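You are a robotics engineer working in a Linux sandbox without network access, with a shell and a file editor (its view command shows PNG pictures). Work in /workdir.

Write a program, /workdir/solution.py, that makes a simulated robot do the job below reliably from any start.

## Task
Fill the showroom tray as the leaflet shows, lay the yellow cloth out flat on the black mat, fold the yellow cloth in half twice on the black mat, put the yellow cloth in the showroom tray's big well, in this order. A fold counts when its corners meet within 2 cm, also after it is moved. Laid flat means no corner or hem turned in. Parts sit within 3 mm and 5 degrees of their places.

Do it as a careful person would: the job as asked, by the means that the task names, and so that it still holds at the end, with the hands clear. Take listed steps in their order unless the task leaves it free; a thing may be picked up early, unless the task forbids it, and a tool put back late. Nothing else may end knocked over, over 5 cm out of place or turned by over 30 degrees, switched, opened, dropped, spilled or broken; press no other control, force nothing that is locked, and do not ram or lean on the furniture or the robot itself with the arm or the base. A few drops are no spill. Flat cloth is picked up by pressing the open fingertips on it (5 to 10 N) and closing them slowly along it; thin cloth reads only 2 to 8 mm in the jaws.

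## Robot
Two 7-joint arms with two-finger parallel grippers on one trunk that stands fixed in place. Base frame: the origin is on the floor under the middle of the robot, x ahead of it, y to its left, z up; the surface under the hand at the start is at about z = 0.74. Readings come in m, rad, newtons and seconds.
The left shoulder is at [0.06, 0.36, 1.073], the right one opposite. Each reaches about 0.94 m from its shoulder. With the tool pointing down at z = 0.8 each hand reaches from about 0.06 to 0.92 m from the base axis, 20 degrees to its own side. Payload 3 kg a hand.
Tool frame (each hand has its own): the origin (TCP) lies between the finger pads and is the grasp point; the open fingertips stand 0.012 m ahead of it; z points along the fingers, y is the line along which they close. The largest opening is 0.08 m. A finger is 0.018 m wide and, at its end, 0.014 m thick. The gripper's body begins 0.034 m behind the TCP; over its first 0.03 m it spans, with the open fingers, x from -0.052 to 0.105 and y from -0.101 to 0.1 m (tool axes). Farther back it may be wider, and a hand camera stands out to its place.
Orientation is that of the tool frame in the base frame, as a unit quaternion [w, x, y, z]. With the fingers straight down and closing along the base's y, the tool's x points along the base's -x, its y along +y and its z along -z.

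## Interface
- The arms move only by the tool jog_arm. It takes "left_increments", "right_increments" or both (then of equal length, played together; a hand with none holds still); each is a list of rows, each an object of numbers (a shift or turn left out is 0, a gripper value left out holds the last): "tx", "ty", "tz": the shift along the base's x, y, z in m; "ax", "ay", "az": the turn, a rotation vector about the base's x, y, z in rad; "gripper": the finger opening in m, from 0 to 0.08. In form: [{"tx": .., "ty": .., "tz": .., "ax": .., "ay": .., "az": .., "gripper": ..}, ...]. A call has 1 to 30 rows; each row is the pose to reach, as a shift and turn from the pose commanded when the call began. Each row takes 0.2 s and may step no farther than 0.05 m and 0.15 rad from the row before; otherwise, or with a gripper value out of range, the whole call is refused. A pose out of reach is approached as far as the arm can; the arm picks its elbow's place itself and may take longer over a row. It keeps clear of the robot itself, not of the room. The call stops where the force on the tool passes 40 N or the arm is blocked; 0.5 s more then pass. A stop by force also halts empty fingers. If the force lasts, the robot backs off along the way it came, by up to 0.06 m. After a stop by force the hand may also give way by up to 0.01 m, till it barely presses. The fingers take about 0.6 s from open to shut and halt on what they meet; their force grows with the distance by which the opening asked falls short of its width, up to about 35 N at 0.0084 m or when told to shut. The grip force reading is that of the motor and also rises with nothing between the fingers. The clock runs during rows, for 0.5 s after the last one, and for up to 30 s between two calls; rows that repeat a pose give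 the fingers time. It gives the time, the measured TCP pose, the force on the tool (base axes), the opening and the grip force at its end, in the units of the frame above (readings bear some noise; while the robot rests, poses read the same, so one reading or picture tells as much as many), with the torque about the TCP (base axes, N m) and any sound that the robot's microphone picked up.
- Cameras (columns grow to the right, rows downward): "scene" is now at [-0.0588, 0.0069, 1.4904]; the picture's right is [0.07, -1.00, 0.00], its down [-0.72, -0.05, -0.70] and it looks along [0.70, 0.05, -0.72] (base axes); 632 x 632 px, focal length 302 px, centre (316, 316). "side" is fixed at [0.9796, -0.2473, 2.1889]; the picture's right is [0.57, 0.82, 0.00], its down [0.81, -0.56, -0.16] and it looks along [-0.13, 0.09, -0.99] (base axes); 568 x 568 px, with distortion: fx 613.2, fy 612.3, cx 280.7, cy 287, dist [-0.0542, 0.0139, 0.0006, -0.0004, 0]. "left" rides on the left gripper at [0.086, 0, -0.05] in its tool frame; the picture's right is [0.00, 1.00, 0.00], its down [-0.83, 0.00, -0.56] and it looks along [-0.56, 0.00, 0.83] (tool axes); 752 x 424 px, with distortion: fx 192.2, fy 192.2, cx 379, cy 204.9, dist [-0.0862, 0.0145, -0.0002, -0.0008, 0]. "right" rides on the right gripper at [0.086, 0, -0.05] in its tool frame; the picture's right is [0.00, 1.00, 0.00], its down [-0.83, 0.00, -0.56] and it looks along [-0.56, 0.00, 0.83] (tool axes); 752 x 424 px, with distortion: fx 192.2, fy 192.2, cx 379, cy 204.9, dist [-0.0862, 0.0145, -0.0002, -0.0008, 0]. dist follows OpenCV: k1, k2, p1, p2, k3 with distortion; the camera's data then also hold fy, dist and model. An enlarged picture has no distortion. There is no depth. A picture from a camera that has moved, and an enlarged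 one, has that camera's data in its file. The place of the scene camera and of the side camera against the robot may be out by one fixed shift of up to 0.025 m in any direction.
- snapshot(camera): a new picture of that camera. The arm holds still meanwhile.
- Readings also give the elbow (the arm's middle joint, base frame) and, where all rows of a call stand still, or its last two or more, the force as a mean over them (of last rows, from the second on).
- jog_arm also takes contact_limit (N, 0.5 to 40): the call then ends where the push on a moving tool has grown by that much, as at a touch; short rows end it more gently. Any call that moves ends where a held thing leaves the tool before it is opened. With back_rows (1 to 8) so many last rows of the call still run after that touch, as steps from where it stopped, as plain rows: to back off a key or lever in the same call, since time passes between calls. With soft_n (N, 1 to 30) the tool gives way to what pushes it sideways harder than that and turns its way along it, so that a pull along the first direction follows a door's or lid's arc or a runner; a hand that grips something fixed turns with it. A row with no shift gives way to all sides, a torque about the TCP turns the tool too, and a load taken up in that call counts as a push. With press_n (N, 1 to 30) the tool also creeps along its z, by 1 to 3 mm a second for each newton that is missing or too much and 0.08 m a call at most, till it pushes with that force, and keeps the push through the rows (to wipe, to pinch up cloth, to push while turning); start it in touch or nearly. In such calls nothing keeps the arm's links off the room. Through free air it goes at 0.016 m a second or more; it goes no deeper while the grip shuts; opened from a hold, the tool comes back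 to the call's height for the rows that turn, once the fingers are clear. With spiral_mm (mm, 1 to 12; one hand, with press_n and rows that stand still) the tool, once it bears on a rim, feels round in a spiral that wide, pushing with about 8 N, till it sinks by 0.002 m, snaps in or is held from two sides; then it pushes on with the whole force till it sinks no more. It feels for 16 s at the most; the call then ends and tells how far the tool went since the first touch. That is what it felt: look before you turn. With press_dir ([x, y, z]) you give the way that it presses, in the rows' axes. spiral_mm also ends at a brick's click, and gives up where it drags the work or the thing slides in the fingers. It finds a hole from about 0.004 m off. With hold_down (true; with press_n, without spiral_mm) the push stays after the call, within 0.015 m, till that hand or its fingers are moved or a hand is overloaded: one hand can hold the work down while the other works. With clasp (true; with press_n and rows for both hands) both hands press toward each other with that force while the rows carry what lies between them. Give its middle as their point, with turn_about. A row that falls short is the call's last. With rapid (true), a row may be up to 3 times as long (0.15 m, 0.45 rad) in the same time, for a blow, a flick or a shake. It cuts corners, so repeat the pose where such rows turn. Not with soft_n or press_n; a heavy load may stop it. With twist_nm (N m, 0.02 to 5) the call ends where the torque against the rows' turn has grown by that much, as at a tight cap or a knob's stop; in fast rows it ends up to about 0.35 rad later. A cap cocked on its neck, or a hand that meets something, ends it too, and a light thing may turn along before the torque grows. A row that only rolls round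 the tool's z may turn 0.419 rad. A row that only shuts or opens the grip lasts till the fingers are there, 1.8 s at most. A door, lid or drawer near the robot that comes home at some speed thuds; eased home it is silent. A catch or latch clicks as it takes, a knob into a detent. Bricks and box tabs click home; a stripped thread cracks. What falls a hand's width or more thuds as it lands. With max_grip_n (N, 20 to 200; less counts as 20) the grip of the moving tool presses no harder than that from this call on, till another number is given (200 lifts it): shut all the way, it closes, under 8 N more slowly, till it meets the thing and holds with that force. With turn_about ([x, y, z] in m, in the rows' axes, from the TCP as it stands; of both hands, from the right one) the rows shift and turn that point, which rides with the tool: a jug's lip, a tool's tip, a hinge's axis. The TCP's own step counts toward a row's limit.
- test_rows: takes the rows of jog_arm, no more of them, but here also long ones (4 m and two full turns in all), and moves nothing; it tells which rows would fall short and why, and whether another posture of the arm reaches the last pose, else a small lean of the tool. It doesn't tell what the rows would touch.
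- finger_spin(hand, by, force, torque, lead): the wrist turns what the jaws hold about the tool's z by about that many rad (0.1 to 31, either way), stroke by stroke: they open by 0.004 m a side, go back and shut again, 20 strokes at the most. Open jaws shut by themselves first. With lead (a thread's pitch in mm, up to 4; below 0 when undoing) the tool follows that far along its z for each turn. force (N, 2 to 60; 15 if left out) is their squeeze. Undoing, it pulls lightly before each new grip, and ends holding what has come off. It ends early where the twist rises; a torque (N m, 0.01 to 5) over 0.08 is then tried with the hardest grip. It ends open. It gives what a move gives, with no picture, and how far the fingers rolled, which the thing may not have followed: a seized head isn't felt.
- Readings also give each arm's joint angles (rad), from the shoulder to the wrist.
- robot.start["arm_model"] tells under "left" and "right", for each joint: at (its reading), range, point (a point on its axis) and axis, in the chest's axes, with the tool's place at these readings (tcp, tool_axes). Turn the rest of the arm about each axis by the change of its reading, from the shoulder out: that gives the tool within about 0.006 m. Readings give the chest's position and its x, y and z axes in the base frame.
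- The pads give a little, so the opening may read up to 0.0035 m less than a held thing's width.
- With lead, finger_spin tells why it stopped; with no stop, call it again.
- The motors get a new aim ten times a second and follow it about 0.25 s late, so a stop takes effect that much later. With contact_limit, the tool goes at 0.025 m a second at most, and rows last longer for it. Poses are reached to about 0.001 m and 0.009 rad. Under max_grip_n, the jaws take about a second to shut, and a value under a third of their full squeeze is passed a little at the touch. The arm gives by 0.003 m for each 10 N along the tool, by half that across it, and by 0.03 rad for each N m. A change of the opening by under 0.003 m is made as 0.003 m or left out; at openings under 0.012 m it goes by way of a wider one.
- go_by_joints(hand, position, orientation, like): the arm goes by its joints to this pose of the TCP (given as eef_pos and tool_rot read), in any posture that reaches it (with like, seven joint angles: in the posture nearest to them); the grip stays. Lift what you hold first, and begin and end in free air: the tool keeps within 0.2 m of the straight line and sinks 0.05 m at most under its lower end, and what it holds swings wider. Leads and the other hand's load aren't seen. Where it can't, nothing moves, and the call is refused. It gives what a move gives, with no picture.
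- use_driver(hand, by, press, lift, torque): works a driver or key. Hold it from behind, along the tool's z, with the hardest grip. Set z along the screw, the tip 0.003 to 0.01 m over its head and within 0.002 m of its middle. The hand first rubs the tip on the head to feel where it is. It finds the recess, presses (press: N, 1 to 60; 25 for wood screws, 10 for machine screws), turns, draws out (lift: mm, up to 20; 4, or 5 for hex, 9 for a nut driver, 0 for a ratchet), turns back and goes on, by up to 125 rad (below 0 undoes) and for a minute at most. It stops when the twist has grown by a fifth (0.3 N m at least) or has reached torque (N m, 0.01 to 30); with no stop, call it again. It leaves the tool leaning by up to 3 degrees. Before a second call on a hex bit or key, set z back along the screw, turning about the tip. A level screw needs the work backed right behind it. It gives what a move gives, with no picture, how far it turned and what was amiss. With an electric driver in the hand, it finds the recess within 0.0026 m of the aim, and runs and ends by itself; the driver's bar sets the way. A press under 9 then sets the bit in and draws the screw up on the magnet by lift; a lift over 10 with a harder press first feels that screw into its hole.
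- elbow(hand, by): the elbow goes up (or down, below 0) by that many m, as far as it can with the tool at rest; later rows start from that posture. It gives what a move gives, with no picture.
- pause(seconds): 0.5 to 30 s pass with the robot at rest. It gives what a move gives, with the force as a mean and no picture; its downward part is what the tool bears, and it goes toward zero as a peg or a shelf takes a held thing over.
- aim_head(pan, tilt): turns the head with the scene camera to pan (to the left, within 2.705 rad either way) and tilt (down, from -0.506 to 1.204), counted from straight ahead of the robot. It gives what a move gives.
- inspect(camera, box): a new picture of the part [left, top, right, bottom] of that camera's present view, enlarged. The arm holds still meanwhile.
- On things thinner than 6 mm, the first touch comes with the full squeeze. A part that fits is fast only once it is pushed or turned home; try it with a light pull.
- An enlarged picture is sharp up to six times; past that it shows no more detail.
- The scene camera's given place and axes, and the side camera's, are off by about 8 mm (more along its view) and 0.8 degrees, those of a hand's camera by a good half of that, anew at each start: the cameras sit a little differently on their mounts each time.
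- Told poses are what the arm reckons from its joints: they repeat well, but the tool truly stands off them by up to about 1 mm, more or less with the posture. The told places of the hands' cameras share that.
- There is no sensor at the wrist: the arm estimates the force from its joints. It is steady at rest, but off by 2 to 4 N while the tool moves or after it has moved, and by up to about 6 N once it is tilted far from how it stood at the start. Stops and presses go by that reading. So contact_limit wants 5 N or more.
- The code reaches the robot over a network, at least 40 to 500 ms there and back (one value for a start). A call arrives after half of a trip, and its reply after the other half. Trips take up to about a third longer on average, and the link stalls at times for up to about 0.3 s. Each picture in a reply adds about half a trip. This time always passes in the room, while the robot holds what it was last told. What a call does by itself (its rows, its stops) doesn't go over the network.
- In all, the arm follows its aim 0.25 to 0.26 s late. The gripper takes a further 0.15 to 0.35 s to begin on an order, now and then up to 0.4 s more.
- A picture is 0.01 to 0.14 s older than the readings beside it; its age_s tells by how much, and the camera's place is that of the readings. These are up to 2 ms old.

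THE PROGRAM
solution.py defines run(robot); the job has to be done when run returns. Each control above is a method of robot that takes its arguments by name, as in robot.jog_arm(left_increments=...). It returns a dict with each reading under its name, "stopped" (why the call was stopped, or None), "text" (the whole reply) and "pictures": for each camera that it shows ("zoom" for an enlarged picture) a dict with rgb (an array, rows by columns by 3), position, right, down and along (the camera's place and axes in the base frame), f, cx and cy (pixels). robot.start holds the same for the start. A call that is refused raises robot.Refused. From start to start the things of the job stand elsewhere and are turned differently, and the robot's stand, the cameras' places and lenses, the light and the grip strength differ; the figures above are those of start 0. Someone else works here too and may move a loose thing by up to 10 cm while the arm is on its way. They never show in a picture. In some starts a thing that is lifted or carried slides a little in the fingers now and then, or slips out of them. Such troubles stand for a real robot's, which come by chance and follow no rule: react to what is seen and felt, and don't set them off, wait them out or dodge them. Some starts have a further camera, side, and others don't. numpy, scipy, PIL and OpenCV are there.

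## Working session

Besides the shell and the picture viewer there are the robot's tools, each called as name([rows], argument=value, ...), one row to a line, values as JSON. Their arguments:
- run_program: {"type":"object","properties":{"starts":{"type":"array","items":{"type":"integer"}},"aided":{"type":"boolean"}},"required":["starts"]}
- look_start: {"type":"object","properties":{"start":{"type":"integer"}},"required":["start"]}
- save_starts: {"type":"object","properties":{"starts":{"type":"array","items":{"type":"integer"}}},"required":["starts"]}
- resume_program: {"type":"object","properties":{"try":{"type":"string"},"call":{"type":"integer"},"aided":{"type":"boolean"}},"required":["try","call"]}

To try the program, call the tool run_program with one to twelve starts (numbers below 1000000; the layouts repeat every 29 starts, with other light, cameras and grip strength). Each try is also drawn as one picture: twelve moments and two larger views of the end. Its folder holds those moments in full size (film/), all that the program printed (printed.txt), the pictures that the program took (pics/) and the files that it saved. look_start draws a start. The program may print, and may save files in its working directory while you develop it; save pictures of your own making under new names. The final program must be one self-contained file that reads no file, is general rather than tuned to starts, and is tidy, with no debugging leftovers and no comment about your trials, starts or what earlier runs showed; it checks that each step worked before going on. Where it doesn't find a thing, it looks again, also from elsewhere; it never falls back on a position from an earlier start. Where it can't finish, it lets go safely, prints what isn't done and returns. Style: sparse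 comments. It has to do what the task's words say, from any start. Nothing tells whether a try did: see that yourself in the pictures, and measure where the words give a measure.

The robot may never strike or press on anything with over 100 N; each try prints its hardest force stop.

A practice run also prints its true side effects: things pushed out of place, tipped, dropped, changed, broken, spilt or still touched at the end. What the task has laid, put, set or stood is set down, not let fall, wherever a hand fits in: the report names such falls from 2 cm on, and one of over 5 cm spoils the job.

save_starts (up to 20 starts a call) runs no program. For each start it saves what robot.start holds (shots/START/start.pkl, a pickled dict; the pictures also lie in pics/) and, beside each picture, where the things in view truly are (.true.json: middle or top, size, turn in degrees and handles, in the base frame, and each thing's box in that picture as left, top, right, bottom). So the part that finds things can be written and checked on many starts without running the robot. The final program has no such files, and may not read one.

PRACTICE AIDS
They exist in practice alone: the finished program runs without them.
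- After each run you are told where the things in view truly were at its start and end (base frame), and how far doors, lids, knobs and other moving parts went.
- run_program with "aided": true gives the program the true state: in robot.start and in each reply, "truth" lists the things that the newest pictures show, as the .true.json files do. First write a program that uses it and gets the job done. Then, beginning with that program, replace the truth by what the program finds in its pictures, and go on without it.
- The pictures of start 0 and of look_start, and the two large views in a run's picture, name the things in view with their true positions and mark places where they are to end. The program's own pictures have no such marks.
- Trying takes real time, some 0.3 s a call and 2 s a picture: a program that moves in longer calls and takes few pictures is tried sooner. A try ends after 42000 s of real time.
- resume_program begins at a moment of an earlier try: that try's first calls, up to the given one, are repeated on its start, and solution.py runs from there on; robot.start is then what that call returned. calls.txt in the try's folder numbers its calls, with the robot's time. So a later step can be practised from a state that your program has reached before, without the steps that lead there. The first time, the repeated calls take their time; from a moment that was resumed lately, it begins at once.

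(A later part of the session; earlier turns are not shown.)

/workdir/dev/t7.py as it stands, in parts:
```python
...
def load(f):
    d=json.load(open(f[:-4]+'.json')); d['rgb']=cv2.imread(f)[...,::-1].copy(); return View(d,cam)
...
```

```bash
cd /workdir; for s in 205 207; do echo == $s; sed -n '/TRAY FILLED/,$p' runs/120_start$s/log.txt | grep -E "LOOK|MEET|uncurl|fold_once|split|taut|fetch [lr]" | sed -E 's/ at \[[^]]*\]//; s/diag \[[^]]*\] //; s/\| open [0-9.]+ //' | cut -c1-250; done; grep -n -B6 -A4 "force" runs/120_start213/log.txt | cut -c1-300 | head -40
```

```text
== 205
612 LOOK f0 33% sides [ 55 204  93 235] dent 4 bulge 52 short 115 flaws [] gaps [ 92 126 154  99 214  87] top 0.806
641 LOOK f0 34% sides [ 63 232  84 249] dent 17 bulge 51 short 123 flaws [] gaps [111 133 147 112 239  76] top 0.79
671   taut 0.144 0.232 0.55
694 LOOK f0 58% sides [190 201 249 149] dent 0 bulge 28 short 73 flaws [] gaps [196  79 212 218 264 211] top 0.781
723   taut 0.164 0.172 0.43
751 LOOK f0 45% sides [156 245 193 138] dent 47 bulge 24 short 119 flaws [] gaps [192 111 139 169 276 132] top 0.772
768 LOOK f0 52% sides [154 239 188 227] dent 37 bulge 20 short 110 flaws [] gaps [212 119 202 153 329 112] top 0.771
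796   taut 0.192 0.204 0.68
820 LOOK f0 66% sides [192 271 138 274] dent 2 bulge 11 short 102 flaws [] gaps [267 214 261 194 359 295] top 0.753
839 LOOK f0 105% sides [273 272 270 267] dent 0 bulge 6 short 3 flaws [8, 17, 9, 15] gaps [270 270 268 270 385 378] top 0.752 [[846, 387, 744], [898, 122, 743], [634, 66, 743], [582, 329, 741]]
853 LOOK f0 105% sides [271 272 274 269] dent 1 bulge 8 short 2 flaws [8, 16, 10, 12] gaps [269 268 269 272 386 376] top 0.752 [[876, 395, 745], [923, 130, 743], [661, 75, 743], [610, 339, 743]]
853  > fold_once
879 LOOK f0 105% sides [270 271 272 267] dent 1 bulge 10 short 2 flaws [9, 20, 9, 13] gaps [267 270 270 271 385 377] top 0.752 [[826, 366, 746], [876, 104, 743], [612, 46, 744], [561, 311, 741]]
897 LOOK f0 106% sides [271 272 274 268] dent 0 bulge 8 short 5 flaws [8, 22, 9, 10] gaps [269 269 269 272 387 377] top 0.751 [[891, 367, 745], [936, 102, 743], [672, 48, 743], [624, 313, 743]]
897  > fold_once
925 LOOK f0 105% sides [271 270 272 269] dent 0 bulge 8 short 2 flaws [8, 18, 9, 13] gaps [266 270 271 272 386 377] top 0.75 [[828, 363, 746], [874, 101, 743], [610, 45, 744], [561, 312, 741]]
925   fetch left [0.6345 0.0777]
969 LOOK f0 44% sides [ 69 271  66 278] dent 1 bulge 79 short 123 flaws [] gaps [130 168 141 141 259  28] top 0.771
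1001   taut 0.129 0.164 0.29
1025 LOOK f0 37% sides [212 199  71 270] dent 33 bulge 9 short 116 flaws [] gaps [156 160 149 166 223  15] top 0.768
1054   taut 0.232 0.032 0.09
1088 LOOK f0 22% sides [ 34 286  53 305] dent 19 bulge 41 short 11 flaws [] gaps [113 155 154 117 255   7] top 0.772
1088   fetch right [ 0.85   -0.0843]
1131 LOOK f0 49% sides [110 229 101 338] dent 8 bulge 63 short 123 flaws [] gaps [167 195 158 182 337  78] top 0.785
1154   taut 0.336 0.144 0.42
1175 LOOK f0 49% sides [ 12 378  27 389] dent 10 bulge 166 short 125 flaws [] gaps [240 262 240 207 380  48] top 0.771
1201 LOOK f0 74% sides [ 77 336 271 268] dent 11 bulge 35 short 96 flaws [] gaps [268 265 177 217 380 136] top 0.763
1232   taut 0.209 0.212 0.73
1257 LOOK f0 74% sides [192 262 192 260] dent 1 bulge 10 short 70 flaws [] gaps [216 256 207 256 349 314] top 0.75
1276 LOOK f0 102% sides [265 266 273 267] dent 2 bulge 10 short 9 flaws [10, 32, 11, 15] gaps [271 264 261 258 389 355] top 0.751 [[878, 359, 743], [608, 334, 748], [617, 70, 743], [876, 101, 750]]
1276  > uncurl
1302 LOOK f0 102% sides [268 263 268 267] dent 3 bulge 12 short 10 flaws [9, 35, 11, 16] gaps [266 269 264 252 388 355] top 0.752 [[821, 352, 743], [555, 337, 745], [557, 68, 741], [819, 100, 750]]
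1322 LOOK f0 103% sides [275 266 267 269] dent 2 bulge 7 short 5 flaws [9, 21, 12, 14] gaps [266 271 268 261 388 366] top 0.752 [[821, 352, 743], [555, 337, 745], [559, 66, 740], [826, 91, 750]]
1338 LOOK f0 104% sides [273 266 275 267] dent 3 bulge 7 short 5 flaws [8, 23, 11, 13] gaps [271 266 265 263 389 364] top 0.75 [[882, 357, 743], [612, 330, 748], [626, 64, 744], [889, 94, 750]]
1338  > fold_once
1364 LOOK f0 103% sides [271 265 270 267] dent 2 bulge 7 short 6 flaws [9, 23, 11, 16] gaps [269 267 267 260 388 363] top 0.751 [[846, 352, 743], [578, 326, 744], [591, 59, 743], [856, 92, 750]]
1364  > fold_once
1463   turn -0.4137871739140789 [-0.0558 -0.0353] split 2
1492 LOOK f2 28% sides [147 136 127 142] dent 4 bulge 9 short 4 flaws [] gaps [18 15 10 19 10 10] top 0.775 [[617, 155, 751], [634, 150, 756], [625, 154, 745], [635, 153, 747]]
1499 MEET 27 true 19
1518 LOOK f0 32% sides [155 137 127 159] dent 1 bulge 21 short 15 flaws [] gaps [40 50 15 25 24 38] top 0.764
1546   taut 0.144 0.096 0.15
1576 LOOK f0 26% sides [139 130 116 145] dent 9 bulge 18 short 125 flaws [] gaps [44 63 20 22 25 46] top 0.776
1592 LOOK f0 33% sides [126 140 144 148] dent 6 bulge 48 short 135 flaws [] gaps [38 81 20 46 48 71] top 0.78
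1621   taut 0.088 0.24 0.43
1647 LOOK f0 48% sides [237 166 182 147] dent 17 bulge 21 short 109 flaws [] gaps [185 204  61 149 190 219] top 0.779
1647   fetch left [0.6498 0.0056]
1697 LOOK f0 36% sides [ 47 275  71 296] dent 10 bulge 47 short 18 flaws [] gaps [179 165 187 147 282  35] top 0.791
1721   taut 0.278 0.124 0.31
1748 LOOK f0 45% sides [ 39 314  54 329] dent 9 bulge 113 short 127 flaws [] gaps [252 138 127 189 304  82] top 0.771
1765 LOOK f0 52% sides [ 72 258 200 255] dent 10 bulge 23 short 112 flaws [] gaps [250 147 150 149 298 154] top 0.778
1800   taut 0.286 0.132 0.32
1833 LOOK f0 40% sides [  3 333  46 330] dent 7 bulge 124 short 131 flaws [] gaps [240 159 115 208 305  75] top 0.773
1862 LOOK f0 66% sides [225 163 222 257] dent 10 bulge 30 short 69 flaws [] gaps [255 192 125 176 298 182] top 0.779
1897   taut 0.217 0.216 0.73
1921 LOOK f0 70% sides [180 240 206 262] dent 4 bulge 18 short 80 flaws [] gaps [260 202 211 201 320 299] top 0.771
1940 LOOK f0 97% sides [216 250 264 265] dent 1 bulge 45 short 34 flaws [8, 113, 35, 17] gaps [264 238 180 219 329 302] top 0.763 [[607, 83, 746], [606, 347, 743], [842, 313, 747], [820, 134, 752]]
1964   taut 0.216 0.22 0.77
1987 LOOK f0 85% sides [198 281 233 269] dent 8 bulge 18 short 39 flaws [] gaps [267 183 253 156 325 293] top 0.764
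2015 LOOK f0 80% sides [186 277 234 252] dent 6 bulge 21 short 40 flaws [] gaps [264 187 254 132 325 277] top 0.764
2040   taut 0.216 0.22 0.74
2063 LOOK f0 78% sides [184 267 235 258] dent 11 bulge 11 short 66 flaws [] gaps [255 205 255 133 317 291] top 0.771
2100   taut 0.213 0.22 0.8
2122 LOOK f0 75% sides [193 274 184 267] dent 2 bulge 18 short 72 flaws [] gaps [263 211 257 223 352 325] top 0.752
2141 LOOK f0 104% sides [272 273 262 267] dent 0 bulge 12 short 6 flaws [19, 13, 28, 11] gaps [262 259 262 265 387 353] top 0.757 [[880, 60, 746], [868, 322, 752], [610, 337, 743], [616, 75, 757]]
2141  > uncurl
2168 LOOK f0 103% sides [266 271 261 266] dent 2 bulge 14 short 7 flaws [22, 9, 29, 12] gaps [260 260 265 262 386 352] top 0.754 [[818, 59, 746], [810, 319, 752], [551, 338, 738], [557, 74, 754]]
2195 LOOK f0 107% sides [272 278 275 267] dent 4 bulge 8 short 2 flaws [18, 10, 12, 12] gaps [272 270 267 262 387 371] top 0.754 [[827, 66, 746], [830, 338, 750], [560, 346, 741], [565, 79, 754]]
2211 LOOK f0 106% sides [273 277 275 271] dent 3 bulge 5 short 3 flaws [14, 7, 10, 13] gaps [270 269 265 265 386 369] top 0.756 [[892, 68, 746], [895, 338, 750], [626, 348, 743], [628, 83, 756]]
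2211  > fold_once
2236 LOOK f0 105% sides [268 275 276 266] dent 3 bulge 7 short 3 flaws [19, 6, 11, 13] gaps [269 271 264 261 386 366] top 0.757 [[849, 66, 746], [855, 335, 750], [584, 346, 741], [589, 83, 757]]
2236  > fold_once
2337   turn -0.3283559431156945 [-0.0597 -0.0344] split 9
2366 LOOK f2 30% sides [149 146 139 131] dent 1 bulge 15 short 3 flaws [] gaps [27 17  5 11 13 19] top 0.765 [[623, 135, 745], [648, 125, 744], [631, 125, 748], [629, 126, 743]]
== 207
615 LOOK f0 30% sides [ 65 209  75 238] dent 7 bulge 38 short 111 flaws [] gaps [ 89 126 157  85 214  67] top 0.805
646 LOOK f0 32% sides [ 62 284   8 280] dent 2 bulge 66 short 9 flaws [] gaps [142 145 158 148 285  68] top 0.791
676   taut 0.135 0.212 0.49
701 LOOK f0 57% sides [136 198 230 221] dent 20 bulge 24 short 72 flaws [] gaps [215  76 166 188 243 201] top 0.779
725   taut 0.155 0.208 0.52
753 LOOK f0 62% sides [185 234 247 183] dent 5 bulge 10 short 72 flaws [] gaps [228 149 108 228 230 244] top 0.784
784   taut 0.11 0.224 0.6
808 LOOK f0 66% sides [196 191 221 227] dent 2 bulge 22 short 66 flaws [] gaps [222  80 188 172 233 234] top 0.779
834   taut 0.159 0.228 0.55
860 LOOK f0 59% sides [180 245 248 170] dent 18 bulge 22 short 87 flaws [] gaps [234 115 179 225 158 284] top 0.782
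886 LOOK f0 60% sides [172 242 240 173] dent 12 bulge 18 short 79 flaws [] gaps [233  90 193 220 167 269] top 0.784
915   taut 0.281 0.152 0.4
939 LOOK f0 47% sides [120 286 214 171] dent 35 bulge 29 short 128 flaws [] gaps [255 234 243 208  48 291] top 0.769
967 LOOK f0 47% sides [116 301 228 150] dent 26 bulge 31 short 130 flaws [] gaps [237 252 254 222  33 291] top 0.768
993   taut 0.202 0.208 0.53
1030 LOOK f0 69% sides [227 263 179 225] dent 22 bulge 18 short 71 flaws [] gaps [195 183 249 166 265 295] top 0.769
1055   taut 0.168 0.236 0.7
1081 LOOK f0 76% sides [227 241 219 238] dent 13 bulge 21 short 45 flaws [] gaps [200 187 251 180 303 276] top 0.767
1110   taut 0.192 0.212 0.65
1135 LOOK f0 77% sides [228 227 189 262] dent 10 bulge 25 short 48 flaws [] gaps [236 190 248 160 300 294] top 0.778
1175   taut 0.189 0.212 0.61
1198 LOOK f0 68% sides [235 253 189 204] dent 16 bulge 18 short 61 flaws [] gaps [244 199 216  83 285 231] top 0.776
1226   taut 0.282 0.124 0.34
1255 LOOK f0 41% sides [ 15 337 156 269] dent 4 bulge 39 short 124 flaws [] gaps [147 183 259 108 308  75] top 0.766
1278   taut 0.187 0.188 0.59
1301 LOOK f0 73% sides [206 281 178 250] dent 22 bulge 17 short 77 flaws [] gaps [238 191 242 151 331 250] top 0.763
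1326   taut 0.205 0.208 0.72
1352 LOOK f0 71% sides [196 271 161 264] dent 4 bulge 15 short 81 flaws [] gaps [249 207 258 196 339 306] top 0.755
1373 LOOK f0 101% sides [266 271 248 263] dent 4 bulge 17 short 19 flaws [26, 10, 50, 15] gaps [254 268 258 240 379 340] top 0.758 [[557, 329, 754], [572, 76, 743], [840, 77, 746], [797, 331, 755]]
1397   taut 0.21 0.224 0.78
1421 LOOK f0 86% sides [229 277 217 268] dent 7 bulge 18 short 42 flaws [] gaps [257 195 258 163 331 295] top 0.756
1481 LOOK f0 19% sides [120  97 140  88] dent 14 bulge 22 short 104 flaws [] gaps [ 43  97 140  73  69  74] top 0.801
1517   taut 0.117 0.144 0.25
1546 LOOK f0 30% sides [134 172  99 185] dent 32 bulge 25 short 103 flaws [] gaps [100 165  75 117 180  92] top 0.783
1573 LOOK f0 31% sides [136 168  85 227] dent 38 bulge 41 short 33 flaws [] gaps [116 191 103 125 227 108] top 0.783
1600   taut 0.31 0.116 0.31
1637 LOOK f0 37% sides [ 20 347  34 355] dent 5 bulge 101 short 112 flaws [] gaps [194 167 193 201 353  51] top 0.766
1637   fetch right [ 0.8174 -0.081 ]
1682 LOOK f0 27% sides [ 56 283  48 254] dent 25 bulge 72 short 29 flaws [] gaps [199 136 172 192 267  36] top 0.784
1710   taut 0.297 0.116 0.26
1734 LOOK f0 36% sides [ 23 282 110 264] dent 31 bulge 84 short 37 flaws [] gaps [181 155 218 188 257  69] top 0.774
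1761 LOOK f0 38% sides [188 296 108 137] dent 24 bulge 32 short 33 flaws [] gaps [160 193 227 139 235  46] top 0.782
1786   taut 0.18 0.128 0.19
1815 LOOK f0 28% sides [ 49 233  98 291] dent 25 bulge 41 short 56 flaws [] gaps [ 84 183 208  64 247  38] top 0.779
1815   fetch left [ 0.8216 -0.0496]
1854 LOOK f0 36% sides [ 26 330  75 288] dent 4 bulge 72 short 15 flaws [] gaps [166 219 235 111 338  66] top 0.78
1882   taut 0.347 0.132 0.35
1906 LOOK f0 43% sides [  3 368  15 372] dent 5 bulge 149 short 13 flaws [] gaps [254 225 217 222 375  39] top 0.774
1938 LOOK f0 45% sides [  6 366  97 324] dent 25 bulge 120 short 17 flaws [] gaps [246 247 238 213 365  39] top 0.772
1961   taut 0.173 0.156 0.23
2000 LOOK f0 37% sides [189 204  73 354] dent 27 bulge 14 short 115 flaws [] gaps [159 235 223 199 357  44] top 0.776
2000   fetch left [ 0.6691 -0.1233]
2048 LOOK f0 30% sides [ 88 214  56 177] dent 0 bulge 32 short 121 flaws [] gaps [141  79  56 157 193  28] top 0.789
2073   taut 0.186 0.072 0.17
2113 LOOK f0 28% sides [ 97 241  50 183] dent 10 bulge 28 short 117 flaws [] gaps [ 84 122  60 142 196  80] top 0.784
2138   taut 0.202 0.064 0.16
2168 LOOK f0 27% sides [ 88 253  43 219] dent 16 bulge 26 short 7 flaws [] gaps [ 72 162  56 135 191 112] top 0.775
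2168   fetch left [ 0.7855 -0.0442]
2212 LOOK f0 31% sides [ 86 231  85 244] dent 29 bulge 24 short 104 flaws [] gaps [  9 203  68 189 211 182] top 0.795
2243   taut 0.221 0.136 0.36
2272 LOOK f0 50% sides [154 235 110 231] dent 8 bulge 21 short 116 flaws [] gaps [120 213  19 201 204 219] top 0.777
2294   taut 0.169 0.184 0.56
2318 LOOK f0 66% sides [155 276 219 241] dent 10 bulge 10 short 102 flaws [] gaps [ 82 226 180 236 271 250] top 0.766
2342   taut 0.226 0.216 0.73
2367 LOOK f0 82% sides [200 285 240 258] dent 12 bulge 7 short 57 flaws [] gaps [143 247 220 242 302 301] top 0.768
2392   taut 0.21 0.208 0.73
2417 LOOK f0 75% sides [199 250 198 260] dent 3 bulge 25 short 69 flaws [] gaps [218 244 185 246 341 290] top 0.754
2437 LOOK f0 103% sides [279 246 277 250] dent 4 bulge 27 short 11 flaws [38, 7, 53, 7] gaps [264 246 247 244 383 324] top 0.754 [[830, 66, 749], [567, 89, 754], [558, 335, 744], [804, 309, 743]]
2464   taut 0.21 0.22 0.78
2488 LOOK f0 86% sides [232 268 213 256] dent 2 bulge 14 short 42 flaws [] gaps [199 244 174 249 337 278] top 0.769
2514   taut 0.208 0.208 0.74
2541 LOOK f0 73% sides [199 265 179 268] dent 4 bulge 15 short 78 flaws [] gaps [201 259 217 249 343 313] top 0.754
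2562 LOOK f0 104% sides [275 263 252 270] dent 4 bulge 22 short 14 flaws [9, 29, 8, 54] gaps [263 254 253 250 385 335] top 0.76 [[571, 74, 743], [832, 110, 743], [824, 364, 753], [574, 323, 760]]
2592   taut 0.201 0.212 0.74
2615 LOOK f0 86% sides [220 268 216 268] dent 0 bulge 11 short 43 flaws [] gaps [190 256 192 241 340 281] top 0.763
2641   taut 0.216 0.232 0.75
2666 LOOK f0 85% sides [219 275 232 252] dent 11 bulge 19 short 47 flaws [] gaps [198 246 247 240 341 315] top 0.775
2691   taut 0.206 0.212 0.75
2719 LOOK f0 74% sides [195 259 186 264] dent 3 bulge 14 short 71 flaws [] gaps [216 246 200 254 340 310] top 0.753
37-402 MOVE right orange watch head [ 0.5539 -0.0185] yaw -0.0 pitch 0.0 0.0 -> [ 0.7698 -0.3061  0.7646 -0.003 ]
38-419   hand: shift [-0.   0.2  0.6] err [-0.4 -0.2 -1.3] yaw -0 tilt 1/1 s0.67 w 0.0315 TRUE slide [0. 0. 1.]
39-424   lowered orange watch head [-0.0001 -0.0002  0.    ] [0. 0.]
40-427   down: [0.2 0.2] err [-0.  -0.2 -0.1] yaw -0 tilt 0/0 s0.69 true-goal [0.2 0.1 0.1] -90.0
41-427 MOVE right red strap pack [0.6845 0.0415] yaw 0.7 pitch 0.0 0.0 -> [ 0.6382 -0.1797  0.7994  0.5236]
42-444   hand: shift [ 0.9  0.4 -0.1] err [0.3 0.2 0.3] yaw 0 tilt 1/1 s0.81 w 0.0217 TRUE slide [ 1. -0. -0.]
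43:   [449.8] stopped in row 8 (right hand): the force on the tool changed by as much as was asked; the commanded pose now lies on the row's line, as far along as the tool got
44-450   lowered red strap pack [ 0.0006 -0.0001  0.0003] [0. 0.]
45-454   down: [0.2 0.1] err [-0.6  0.2 -0.6] yaw 0 tilt 0/0 s0.86 true-goal [ 0.8 -0.3  0.6] 30.0
46-454 MOVE right red watch head [0.6912 0.1024] yaw -4.1 pitch 0.0 0.0 -> [ 0.7696 -0.3681  0.7646 -3.1445]
47-   [476.9] stopped in row 11 (right hand): the held thing left the tool; the commanded pose is now the measured one
48-477   carry failed red watch head 0.0076 stopped in row 11 (right hand): the held thing left the tool; the commanded pose is now the measured one
49-491 MOVE right purple watch head [0.7606 0.1042] yaw 0.7 pitch 0.35 0.35 -> [ 0.7721 -0.2441  0.767  -3.1445]
50-514   hand: shift [ 0.2 -0.5  0.9] err [-1.2 -0.7  1.5] yaw -0 tilt 0/4 s0.73 w 0.0315 TRUE slide [ 1.  0. -2.]
51:   [518.1] stopped in row 3 (right hand): the force on the tool changed by as much as was asked; the commanded pose now lies on the row's line, as far along as the tool got
52-518   lowered purple watch head [0.0002 0.0002 0.0037] [0. 0.]
53-522   lowered purple watch head [ 0.0003 -0.0004  0.0022] [1. 0.]
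54-526   down: [0.6 0.3] err [-0.2 -0.7 -0.1] yaw 0 tilt 0/0 s0.70 true-goal [0.  0.1 0.1] -90.0
55-530 MOVE right red watch head [ 0.7685 -0.0657] yaw -0.6 pitch 0.0 0.0 -> [ 0.7696 -0.3681  0.7646 -0.003 ]
--
86-768 MOVE right orange strap pack [ 0.6384 -0.2339] yaw -2.6 pitch 0.2 0.2 -> [ 0.6616 -0.3703  0.7994 -3.1445]
87-784   hand: shift [ 1.8 -0.3 -0.1] err [-0.6 -0.1  0. ] yaw -0 tilt 0/1 s0.81 w 0.0372 TRUE slide [-1. -0.  0.]
88-789   lowered orange strap pack [0.0005 0.0001 0.0002] [0. 0.]
89-793   down: [0.9 0.4] err [ 1.4 -1.1 -0.6] yaw -180 tilt 0/0 s0.66 true-goal [-0.6  1.3  0.6] 89.0
90-793 MOVE right green strap pack [ 0.5835 -0.1795] yaw -0.5 pitch 0.0 0.0 -> [ 0.5736 -0.3701  0.7994 -0.003 ]
91-815   hand: shift [ 0.2 -0.6  0.1] err [-0.9 -0.9 -1. ] yaw 0 tilt 1/0 s0.83 w 0.0372 TRUE slide [1. 1. 1.]
92:   [820.7] stopped in row 8 (right hand): the force on the tool changed by as much as was asked; the commanded pose now lies on the row's line, as far along as the tool got
93-821   lowered green strap pack [-0.0007 -0.      0.    ] [0. 0.]
94-824   down: [1.  0.2] err [-1.3  0.4 -0.6] yaw -180 tilt 0/0 s0.80 true-goal [0.4 0.1 0.6] 90.0
95-824 MOVE right bottle [ 0.5828 -0.2341] yaw 0.0 pitch 0.2 0.2 -> [ 0.8476 -0.3754  0.8204 -0.003 ]
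96-840   hand: shift [ 1.3 -0.2 -1.5] err [0.6 0.8 1.5] yaw 0 tilt 0/0 s0.73 w 0.0182 TRUE slide [ 0. -1.  0.]
--
116-865   pair 5.63 [0.7398 0.3818] [0.7662 0.2468] -1.0 [-0.0483 -0.1838]
117-865  > move [-0.048 -0.184]
118-913 LOOK f0 33% at [723 182] sides [105 259  51 218] diag [238 260] dent 26 bulge 50 short 135 flaws [] | open 0.32 gaps [ 55 197 123 188 251 137] top 0.789
119-913  > spread
120-913   pair 7.76 [0.7443 0.2977] [0.7167 0.0818] 1.0 [-0. -0.]
121-    pinched 0.0019 0.0019 | 5:5.0/2.5 7:6.9/2.4,7.5/-1.0
122:   [942.7] stopped in row 11 (right hand): the force on the tool changed by as much as was asked; the commanded pose now lies on the row's line, as far along as the tool got
123-943   taut 0.28 0.124 0.37
```

```bash
cd /workdir && grep -v 'as much as' runs/120_start207/log.txt | sed -n '/^1421 LOOK/,/^1481 LOOK/p' | cut -c1-300; echo; grep -v 'as much as' runs/120_start213/log.txt | sed -n '/TRAY FILLED/,$p' | sed -E 's/diag \[[^]]*\] //; s/\| open [0-9.]+ //'| grep -v "> spread" | cut -c1-230; cp runs/120_start207/sheet.png tmp/m1.png
```

```text
1421 LOOK f0 86% at [713  26] sides [229 277 217 268] diag [363 341] dent 7 bulge 18 short 42 flaws [] | open 0.81 gaps [257 195 258 163 331 295] top 0.756
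1421  > spread
1421   pair 2.69 [0.6422 0.1209] [ 0.6329 -0.0865] -1.0 [0. 0.]
    pinched 0.0081 0.002 | 8:5.3/0.6,3.5/-1.4 8:8.7/0.4,6.7/-1.5
1481 LOOK f0 19% at [658 -74] sides [120  97 140  88] diag [160 157] dent 14 bulge 22 short 104 flaws [] | open 0.19 gaps [ 43  97 140  73  69  74] top 0.801

859 TRAY FILLED
865 LOOK f0 30% at [774 343] sides [ 65 222  61 236] dent 28 bulge 47 short 111 flaws [] gaps [ 93 125 148 100 218  60] top 0.819
865   pair 5.63 [0.7398 0.3818] [0.7662 0.2468] -1.0 [-0.0483 -0.1838]
865  > move [-0.048 -0.184]
913 LOOK f0 33% at [723 182] sides [105 259  51 218] dent 26 bulge 50 short 135 flaws [] gaps [ 55 197 123 188 251 137] top 0.789
913   pair 7.76 [0.7443 0.2977] [0.7167 0.0818] 1.0 [-0. -0.]
    pinched 0.0019 0.0019 | 5:5.0/2.5 7:6.9/2.4,7.5/-1.0
943   taut 0.28 0.124 0.37
971 LOOK f0 45% at [775  29] sides [ 61 329  36 347] dent 6 bulge 117 short 7 flaws [] gaps [221 230 171 220 356  66] top 0.77
971   pair 2.75 [0.712  0.0634] [ 0.7967 -0.1007] -1.0 [-0.  0.]
    pinched 0.0023 0.0023 | 6:7.6/-1.4,6.9/-1.4
1002   taut 0.214 0.156 0.32
1040 LOOK f0 40% at [771  67] sides [ 52 256 206 233] dent 45 bulge 18 short 134 flaws [] gaps [145 236  69 186 233 167] top 0.768
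1040  > fetch
1040   fetch left [0.6805 0.1032]
    pinched 0.0019 | 6:7.0/-1.2
1088 LOOK f0 31% at [658 132] sides [103 243  51 267] dent 12 bulge 30 short 11 flaws [] gaps [234  55 106 237 281 113] top 0.786
1088   pair 6.33 [0.6535 0.2528] [0.6468 0.0169] -1.0 [ 0. -0.]
    pinched 0.0084 0.0015 | 6:6.3/1.2,6.7/-0.8
1119   taut 0.287 0.136 0.44
1152 LOOK f0 58% at [759  36] sides [119 280 166 260] dent 14 bulge 24 short 112 flaws [] gaps [222 104 252 118 324 168] top 0.767
1152   pair 3.2 [0.7036 0.1126] [ 0.7332 -0.0831] -1.0 [-0.  0.]
    pinched 0.0015 0.0019 | 7:7.4/-1.3,6.4/-1.5
1178   taut 0.202 0.22 0.74
1208 LOOK f0 72% at [601 314] sides [191 262 200 266] dent 12 bulge 7 short 72 flaws [] gaps [264 202 263 198 338 324] top 0.764
1208  > move [0.134 0.   ]
1233 LOOK f0 102% at [697 316] sides [267 269 274 267] dent 7 bulge 7 short 6 flaws [8, 21, 13, 15] gaps [269 265 266 267 386 369] top 0.757 [[828, 457, 749], [828, 188, 743], [563, 177, 745], [561, 443, 743]]
1233  > fold_once
1233  > move [-0.023 -0.009]
1263 LOOK f0 102% at [674 306] sides [268 268 265 267] dent 5 bulge 8 short 7 flaws [8, 20, 14, 26] gaps [267 265 268 261 384 366] top 0.755 [[804, 445, 750], [804, 178, 743], [539, 167, 745], [543, 435, 741]]
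1263  > uncurl
1299 LOOK f0 103% at [672 308] sides [268 271 273 268] dent 9 bulge 8 short 7 flaws [8, 17, 12, 24] gaps [269 266 272 265 385 373] top 0.757 [[800, 448, 752], [804, 179, 743], [538, 166, 744], [535, 438, 741]]
1299  > move [0.031 0.009]
1318 LOOK f0 102% at [705 315] sides [265 271 274 267] dent 7 bulge 8 short 6 flaws [7, 20, 13, 19] gaps [268 262 267 264 382 368] top 0.757 [[829, 459, 750], [839, 191, 743], [578, 171, 745], [566, 438, 743]]
1318  > fold_once
1318  > move [-0.031 -0.007]
1349 LOOK f0 102% at [674 307] sides [268 269 270 263] dent 6 bulge 8 short 6 flaws [8, 20, 14, 25] gaps [268 266 267 264 384 370] top 0.755 [[796, 452, 751], [810, 184, 743], [545, 162, 745], [533, 429, 741]]
1349  > fold_once
    pinched 0.0019 0.0019 | 4:6.0/0.8 4:4.7/0.7 4:4.7/0.8 4:6.6/0.7 4:5.8/0.9 6:4.6/1.0,6.8/0.2
    corner [476. 165.] expected [476. 165.] [[488, 180, 741], [671, -27, 743], [694, -31, 743], [495, 152, 732]]
1439  > fold_again [-0.065 -0.034] [ 0.707 -0.707]
    corner [634. 371.] expected [630. 356.] [[667, 228, 877], [587, 253, 744], [576, 263, 743], [681, 201, 870]]
    corner [578. 259.] expected [586. 229.] [[667, 228, 877], [587, 253, 744], [576, 263, 743], [681, 201, 870]]
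1455   turn -0.41962014254268143 [-0.0651 -0.0337] split 2
1492 LOOK f2 29% at [672 287] sides [154 136 132 129] dent 0 bulge 10 short 131 flaws [] gaps [35 16 32 42 24 18] top 0.774 [[584, 285, 750], [586, 251, 744], [576, 263, 743], [604, 248, 747]]
1492   pair 3.89 [0.6026 0.2749] [0.7054 0.2261] -1.0 [ 0.0296 -0.2482]
1492  > move [ 0.03  -0.248]
1525 LOOK f0 33% at [726  82] sides [144 135 131 174] dent 10 bulge 50 short 131 flaws [] gaps [ 24  17 133 136  14 116] top 0.774
1525   pair 7.24 [0.7624 0.1591] [0.6736 0.0092] -1.0 [-0. -0.]
    pinched 0.0015 0.0019 | 4:-0.1/-1.3 4:5.0/-6.5 5:4.2/2.7 6:6.9/1.0,4.2/-2.0
1552   taut 0.255 0.188 0.49
1580 LOOK f0 50% at [757  36] sides [240 218 132 180] dent 24 bulge 31 short 86 flaws [] gaps [181  97 234 242  94 310] top 0.776
1580   pair 2.92 [0.6693 0.0443] [ 0.8024 -0.0875] -1.0 [-0.  0.]
    pinched 0.0 0.0023 | 7:6.0/-0.9,4.8/-2.6
    pinched 0.0015 | 8:7.3/-1.0
1617   taut 0.179 0.228 0.73
1649 LOOK f0 82% at [713  31] sides [224 259 230 262] dent 14 bulge 9 short 50 flaws [] gaps [186 264 194 248 306 331] top 0.765
1649   pair 3.85 [0.6303 0.1277] [ 0.6469 -0.0791] -1.0 [0. 0.]
    pinched 0.0019 0.0019 | 6:7.2/-1.1,8.4/-1.9
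1680   taut 0.211 0.216 0.76
1710 LOOK f0 75% at [602 307] sides [196 267 194 265] dent 4 bulge 12 short 72 flaws [] gaps [220 257 207 263 334 339] top 0.755
1710  > move [0.132 0.   ]
1731 LOOK f0 103% at [695 305] sides [266 263 271 269] dent 1 bulge 8 short 4 flaws [16, 15, 17, 10] gaps [269 266 266 261 377 374] top 0.755 [[830, 435, 743], [561, 436, 752], [562, 170, 743], [828, 174, 743]]
1731  > fold_once
1731  > move [-0.021  0.003]
   [1747.6] stopped in row 8 (left hand): the force on the tool passed its limit at 54 N (the readings are from after the stop); the commanded pose is now the measured one
1759 LOOK f0 104% at [674 308] sides [267 265 269 266] dent 0 bulge 10 short 4 flaws [17, 13, 16, 11] gaps [270 266 267 262 378 376] top 0.755 [[807, 439, 743], [537, 439, 751], [539, 173, 741], [806, 177, 744]]
1759  > fold_once
    pinched 0.0019 0.0019 | 5:6.4/0.9 4:4.6/0.8 6:6.4/0.8,2.7/0.1 6:4.5/0.8,5.1/-0.0
    corner [481. 164.] expected [481. 164.] [[483, 164, 739], [485, 162, 749], [678, -31, 741], [680, -28, 741]]
1849  > fold_again [-0.058 -0.035] [ 0.707 -0.707]
    corner [633. 367.] expected [630. 356.] [[675, 213, 880], [676, 211, 879], [586, 242, 745], [588, 244, 745]]
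    corner [585. 242.] expected [586. 229.] [[675, 213, 880], [677, 211, 879], [586, 242, 745], [588, 244, 745]]
1865   turn -0.35414159476285817 [-0.0578 -0.0352] split 0
1904 LOOK f2 29% at [671 277] sides [138 141 137 141] dent 1 bulge 8 short 132 flaws [] gaps [13 16  4  7  6 18] top 0.771 [[585, 239, 749], [596, 238, 756], [586, 242, 744], [583, 245, 745]]
1912 MEET 22 true 18
1912  > shove
1941 LOOK f2 27% at [571 301] sides [138 140 127 140] dent 1 bulge 8 short 2 flaws [] gaps [13 17  5  9 11 18] top 0.764 [[478, 279, 742], [488, 276, 750], [485, 279, 734], [482, 283, 735]]
1941  > stow [0.48  0.271]
1941   stow [0.5037 0.2815] [-0.8537  0.0071  0.    ]
2018 LOOK f2 26% at [ 638 -248] sides [139 140 135 124] dent 3 bulge 8 short 134 flaws [] gaps [6 3 4 5 5 5] top 0.768 [[698, -174, 749], [697, -180, 748], [698, -179, 751], [695, -177, 751]]
2024 MEET 5 true 6
```

View /workdir/tmp/m1.png

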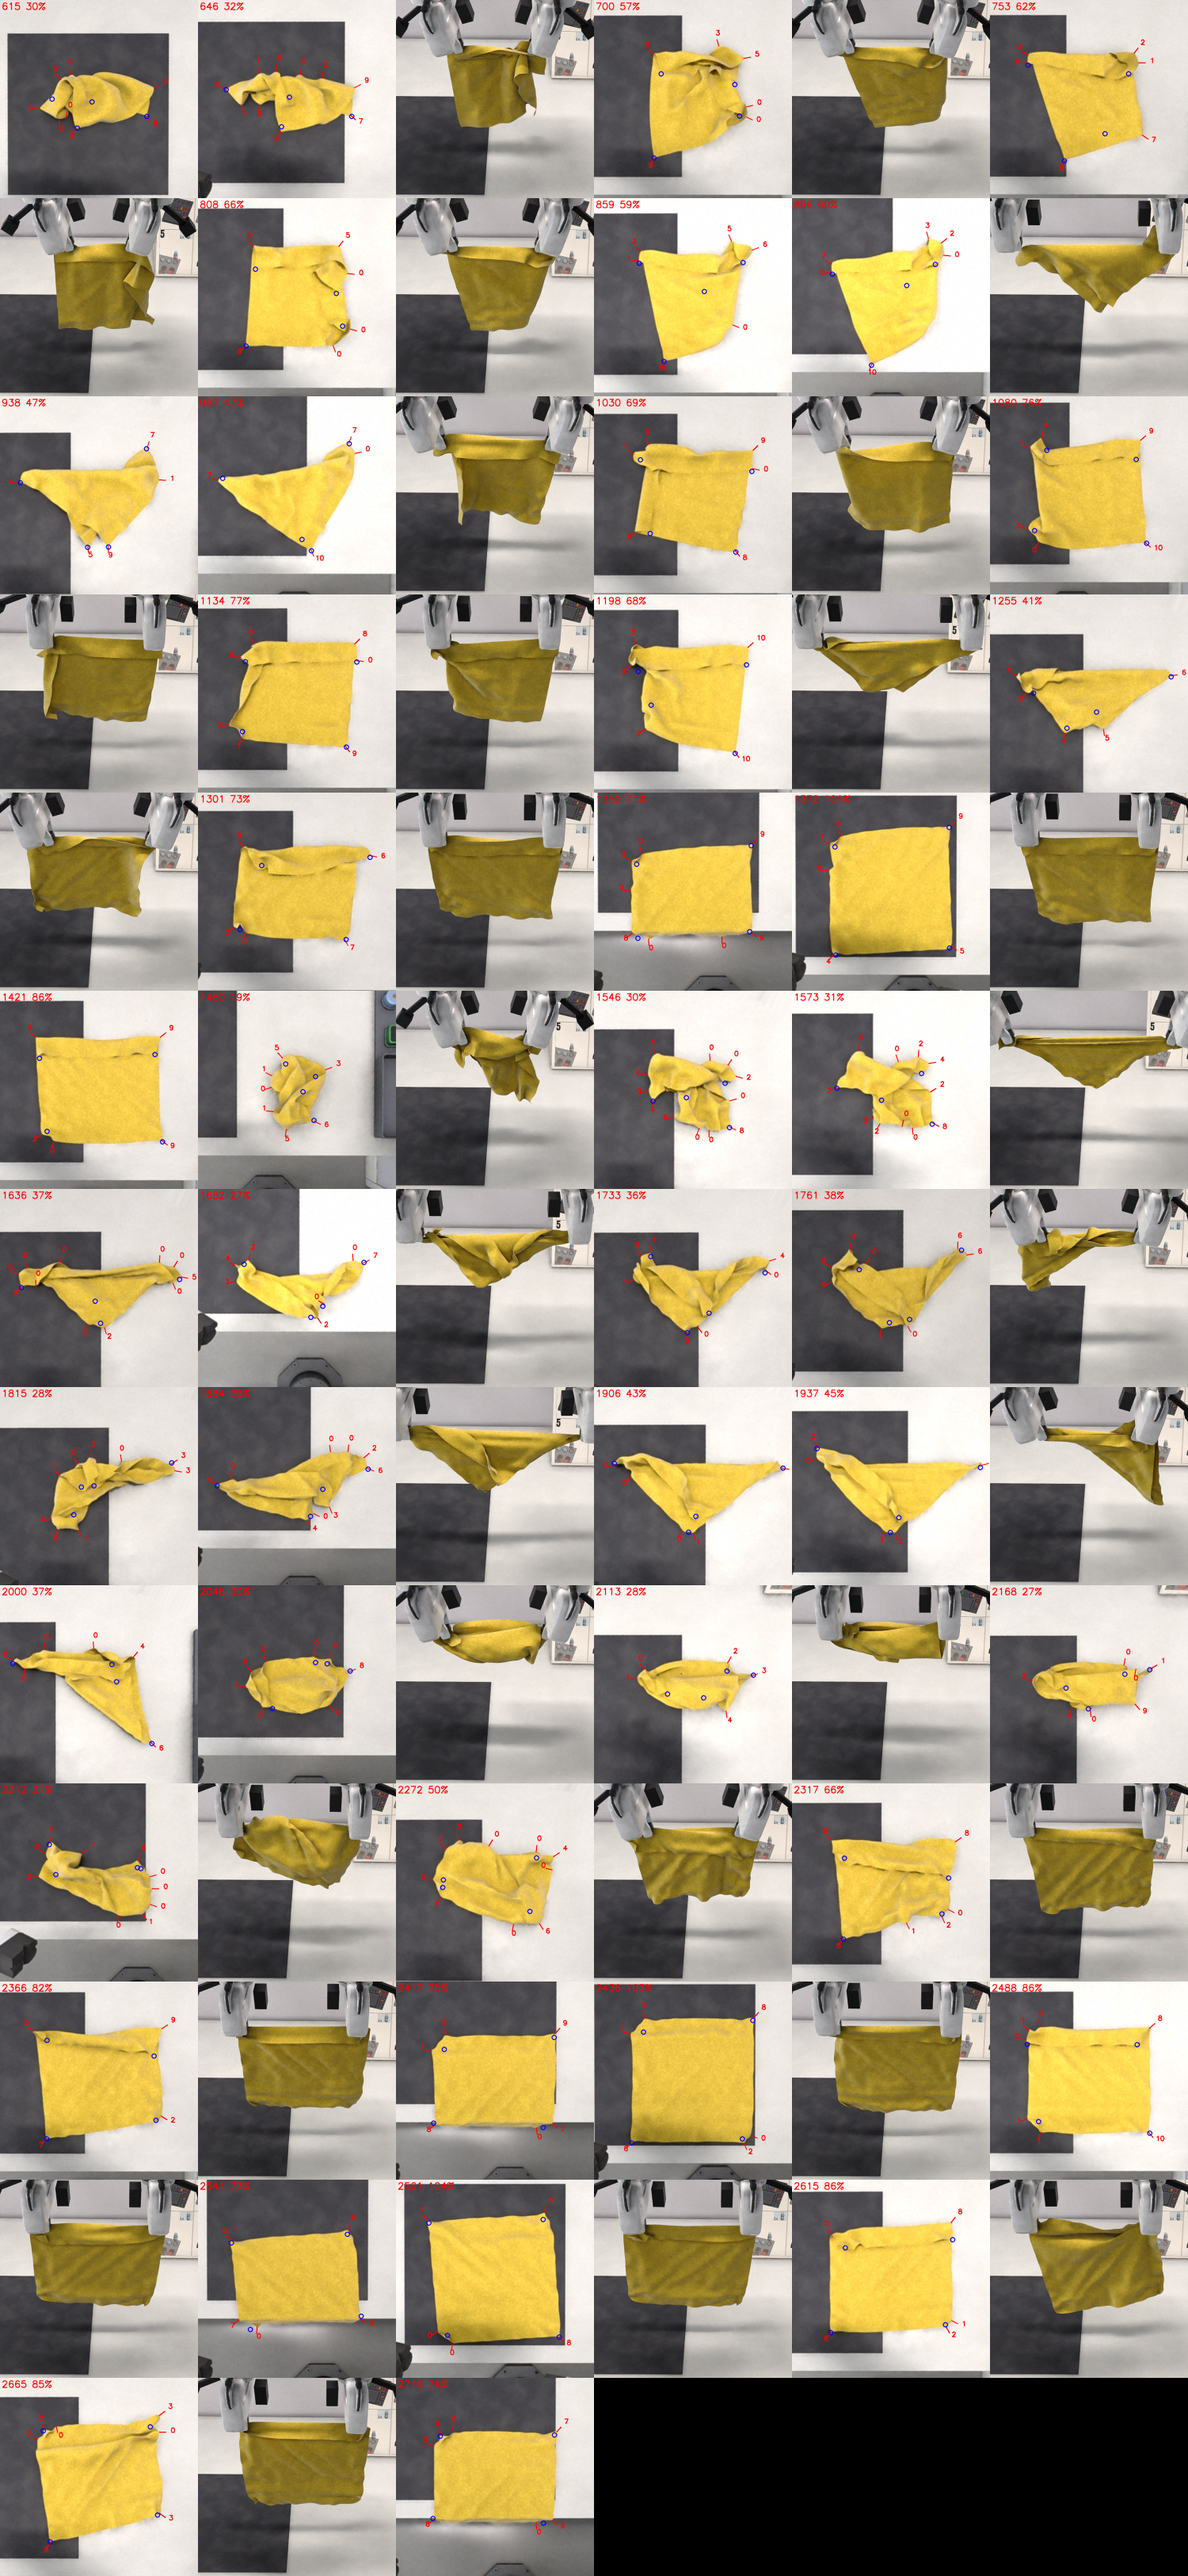

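```bash
cd /workdir && awk '$2>1432 && $2<1483' runs/120_start207/calls.txt | cut -c1-200; grep -n -A3 "pinched 0.0081" runs/120_start207/log.txt | cut -c1-250; python3 - <<'E'
import json,glob
S=set()
for f in glob.glob('/workdir/shots/*/pics/000_scene.true.json'):
    d=json.load(open(f)); d=d if isinstance(d,list) else d.get('things',d)
    for t in d:
        if 'mat' in t['name']: S.add(tuple(t['top'][:2]))
print(sorted(S))
E
sed -n 1,40p dev/ps.py
```

```text
694 1432.6 s jog_arm
695 1434.3 s jog_arm
696 1436.0 s jog_arm
697 1443.9 s jog_arm
698 1445.0 s jog_arm
699 1446.4 s jog_arm
700 1448.1 s jog_arm
701 1449.5 s jog_arm
702 1450.4 s jog_arm
703 1452.7 s jog_arm
704 1465.0 s jog_arm
705 1467.0 s jog_arm
706 1468.7 s jog_arm
707 1470.6 s jog_arm
708 1472.8 s jog_arm
709 1474.5 s jog_arm
710 1479.2 s jog_arm
711 1479.4 s inspect
712 1480.8 s jog_arm
713 1481.0 s inspect
192:    pinched 0.0081 0.002 | 8:5.3/0.6,3.5/-1.4 8:8.7/0.4,6.7/-1.5
193-   [1449.5] stopped in row 4 (left hand): the force on the tool changed by as much as was asked; the commanded pose now lies on the row's line, as far along as the tool got
194-1450   carry failed stopped in row 4 (left hand): the force on the tool changed by as much as was asked; the commanded pose now lies on the row's line, as far along as the tool got 0.0 0.002
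195-1481 LOOK f0 19% at [658 -74] sides [120  97 140  88] diag [160 157] dent 14 bulge 22 short 104 flaws [] | open 0.19 gaps [ 43  97 140  73  69  74] top 0.801
[(0.73, 0.14), (0.73, 0.19), (0.73, 0.24), (0.73, 0.29), (0.73, 0.34), (0.78, 0.14), (0.78, 0.19), (0.78, 0.24)]
exec(open('/workdir/dev/off.py').read())
def note(*a): pass
class FR:
    def __init__(s, k): s.start = pickle.load(open('/workdir/shots/%d/start.pkl' % k, 'rb'))
def setup(k):
    rig = Rig(FR(k)); room = Room(rig); ts = {}
    ts = true_things(k); w = np.array([t for t in ts if 'well' in t['name']][0]['top'])
    room.tray = Thing(tray_kind([]), None, w); room.mat = Thing(MAT, None, w + [0.092, 0.575, -0.006]); room.leaflet = np.array([w[0] + 0.3, w[1], 0.74]), np.array([-0.9, 0, 0.44])
    room.parts = truth_parts(ts); rig.last = dict(rig.last)
    for arm in rig.arms: rig.last[arm.name + '_eef_pos'] = room.berth(arm)
    return room, Filler(room)
if __name__ == '__main__' and len(sys.argv) < 2:
    room, F = setup(185 % 29); print(len(room.parts))
    goals = [g for s in F.steps for g in s]; room.parts = [copy.copy(g) for g in goals]
    for p, g in zip(room.parts, goals): p.placed = g
    P = {str(p): p for p in room.parts}
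    for n, pos in (('bottle', (0.64, -0.185, 0.78)), ('orange strap pack', (0.738, -0.186, 0.772)), ('purple strap pack', (0.66, -0.085, 0.751))): P[n].pos = np.array(pos); P[n].placed = False
    p = P['purple strap pack']; p.rot = rot_z(-2.41 + QUARTER) @ rot_vec([QUARTER, 0, 0]); print(p.rot[:, 2], F.yard.reshape(-1, 2).tolist())
    arm = room.rig.right; others = [o for o in room.parts if o is not p]
    for pitch in (1.37, 1.22):
      for turn in (0.5, 0.75, 1.0):
        ends = np.array([[*(s + [0, 0, 0.022]), arm.azimuth(s) - turn, pitch, 0] for s in F.spots(p)])
        g = room.gaps(arm, ends, 0.049, others); print(pitch, turn, len(ends), (arm.slack(ends) > 0.03).sum(), (g[None] > 0.003).sum(), g[None].max(), (room.gap(arm, ends, 0.049, others) > 0.003).sum())
elif __name__ == '__main__':
    for seed in range(int(sys.argv[1]), int(sys.argv[2])):
        rng = np.random.default_rng(seed); room, F = setup(seed % 29); log = []; t0 = time.time(); falls = [0]
        def fall(part, goal):
            for _ in range(100):
                xy = (part.pos + rng.uniform() * (goal.pos - part.pos))[:2] + rng.normal(0, 0.03, 2); p = copy.copy(part); p.pos = at(xy, 0)
                tip = [(QUARTER, 0, 0), (0, QUARTER, 0)][rng.uniform() < 0.25] if part.kind.tall else (0, 0, 0)
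                p.rest(rot_z(rng.uniform(0, 7)) @ rot_vec(tip), room.floor(xy)); sk = p.world(p.kind.skin)
                pts = np.concatenate([o.world(o.kind.skin) for o in room.parts if o is not part] + [room.tray.world(TRAY_SKIN[TRAY_SKIN[:, 2] > 0])])
                if box_gap((pts - p.pos) @ p.rot, -p.kind.half, p.kind.half).min() > 0.001 and np.ptp(room.floor(sk[:, :2])) == 0 and room.clearance(sk + 0.01 * UP).min() > 0 and sk[:, 0].min() > room.tray.pos[0] - 0.125:
                    part.pos, part.rot = p.pos, p.rot; log.append('FALL %s %s' % (part, np.round((p.pos - room.tray.pos)[:2], 2))); return
        def make(move):
            part = move.part
            if not F.carriage(move, move.hands[0][1]):
                F.failed += [(move.arm, h[1]) for h in move.hands]; log.append('noway'); return
            F.vacated.append((str(part), part.pos.copy())); part.placed = False; log.append(move.arm.name[0] + part.colour[0] + part.kind.name[0] + '*' * bool(part.fallen))
            if rng.uniform() < 0.1 + 0.15 * part.kind.tall and falls[0] < 3 and not part.fallen: falls[0] += 1; return fall(part, move.goal)
```

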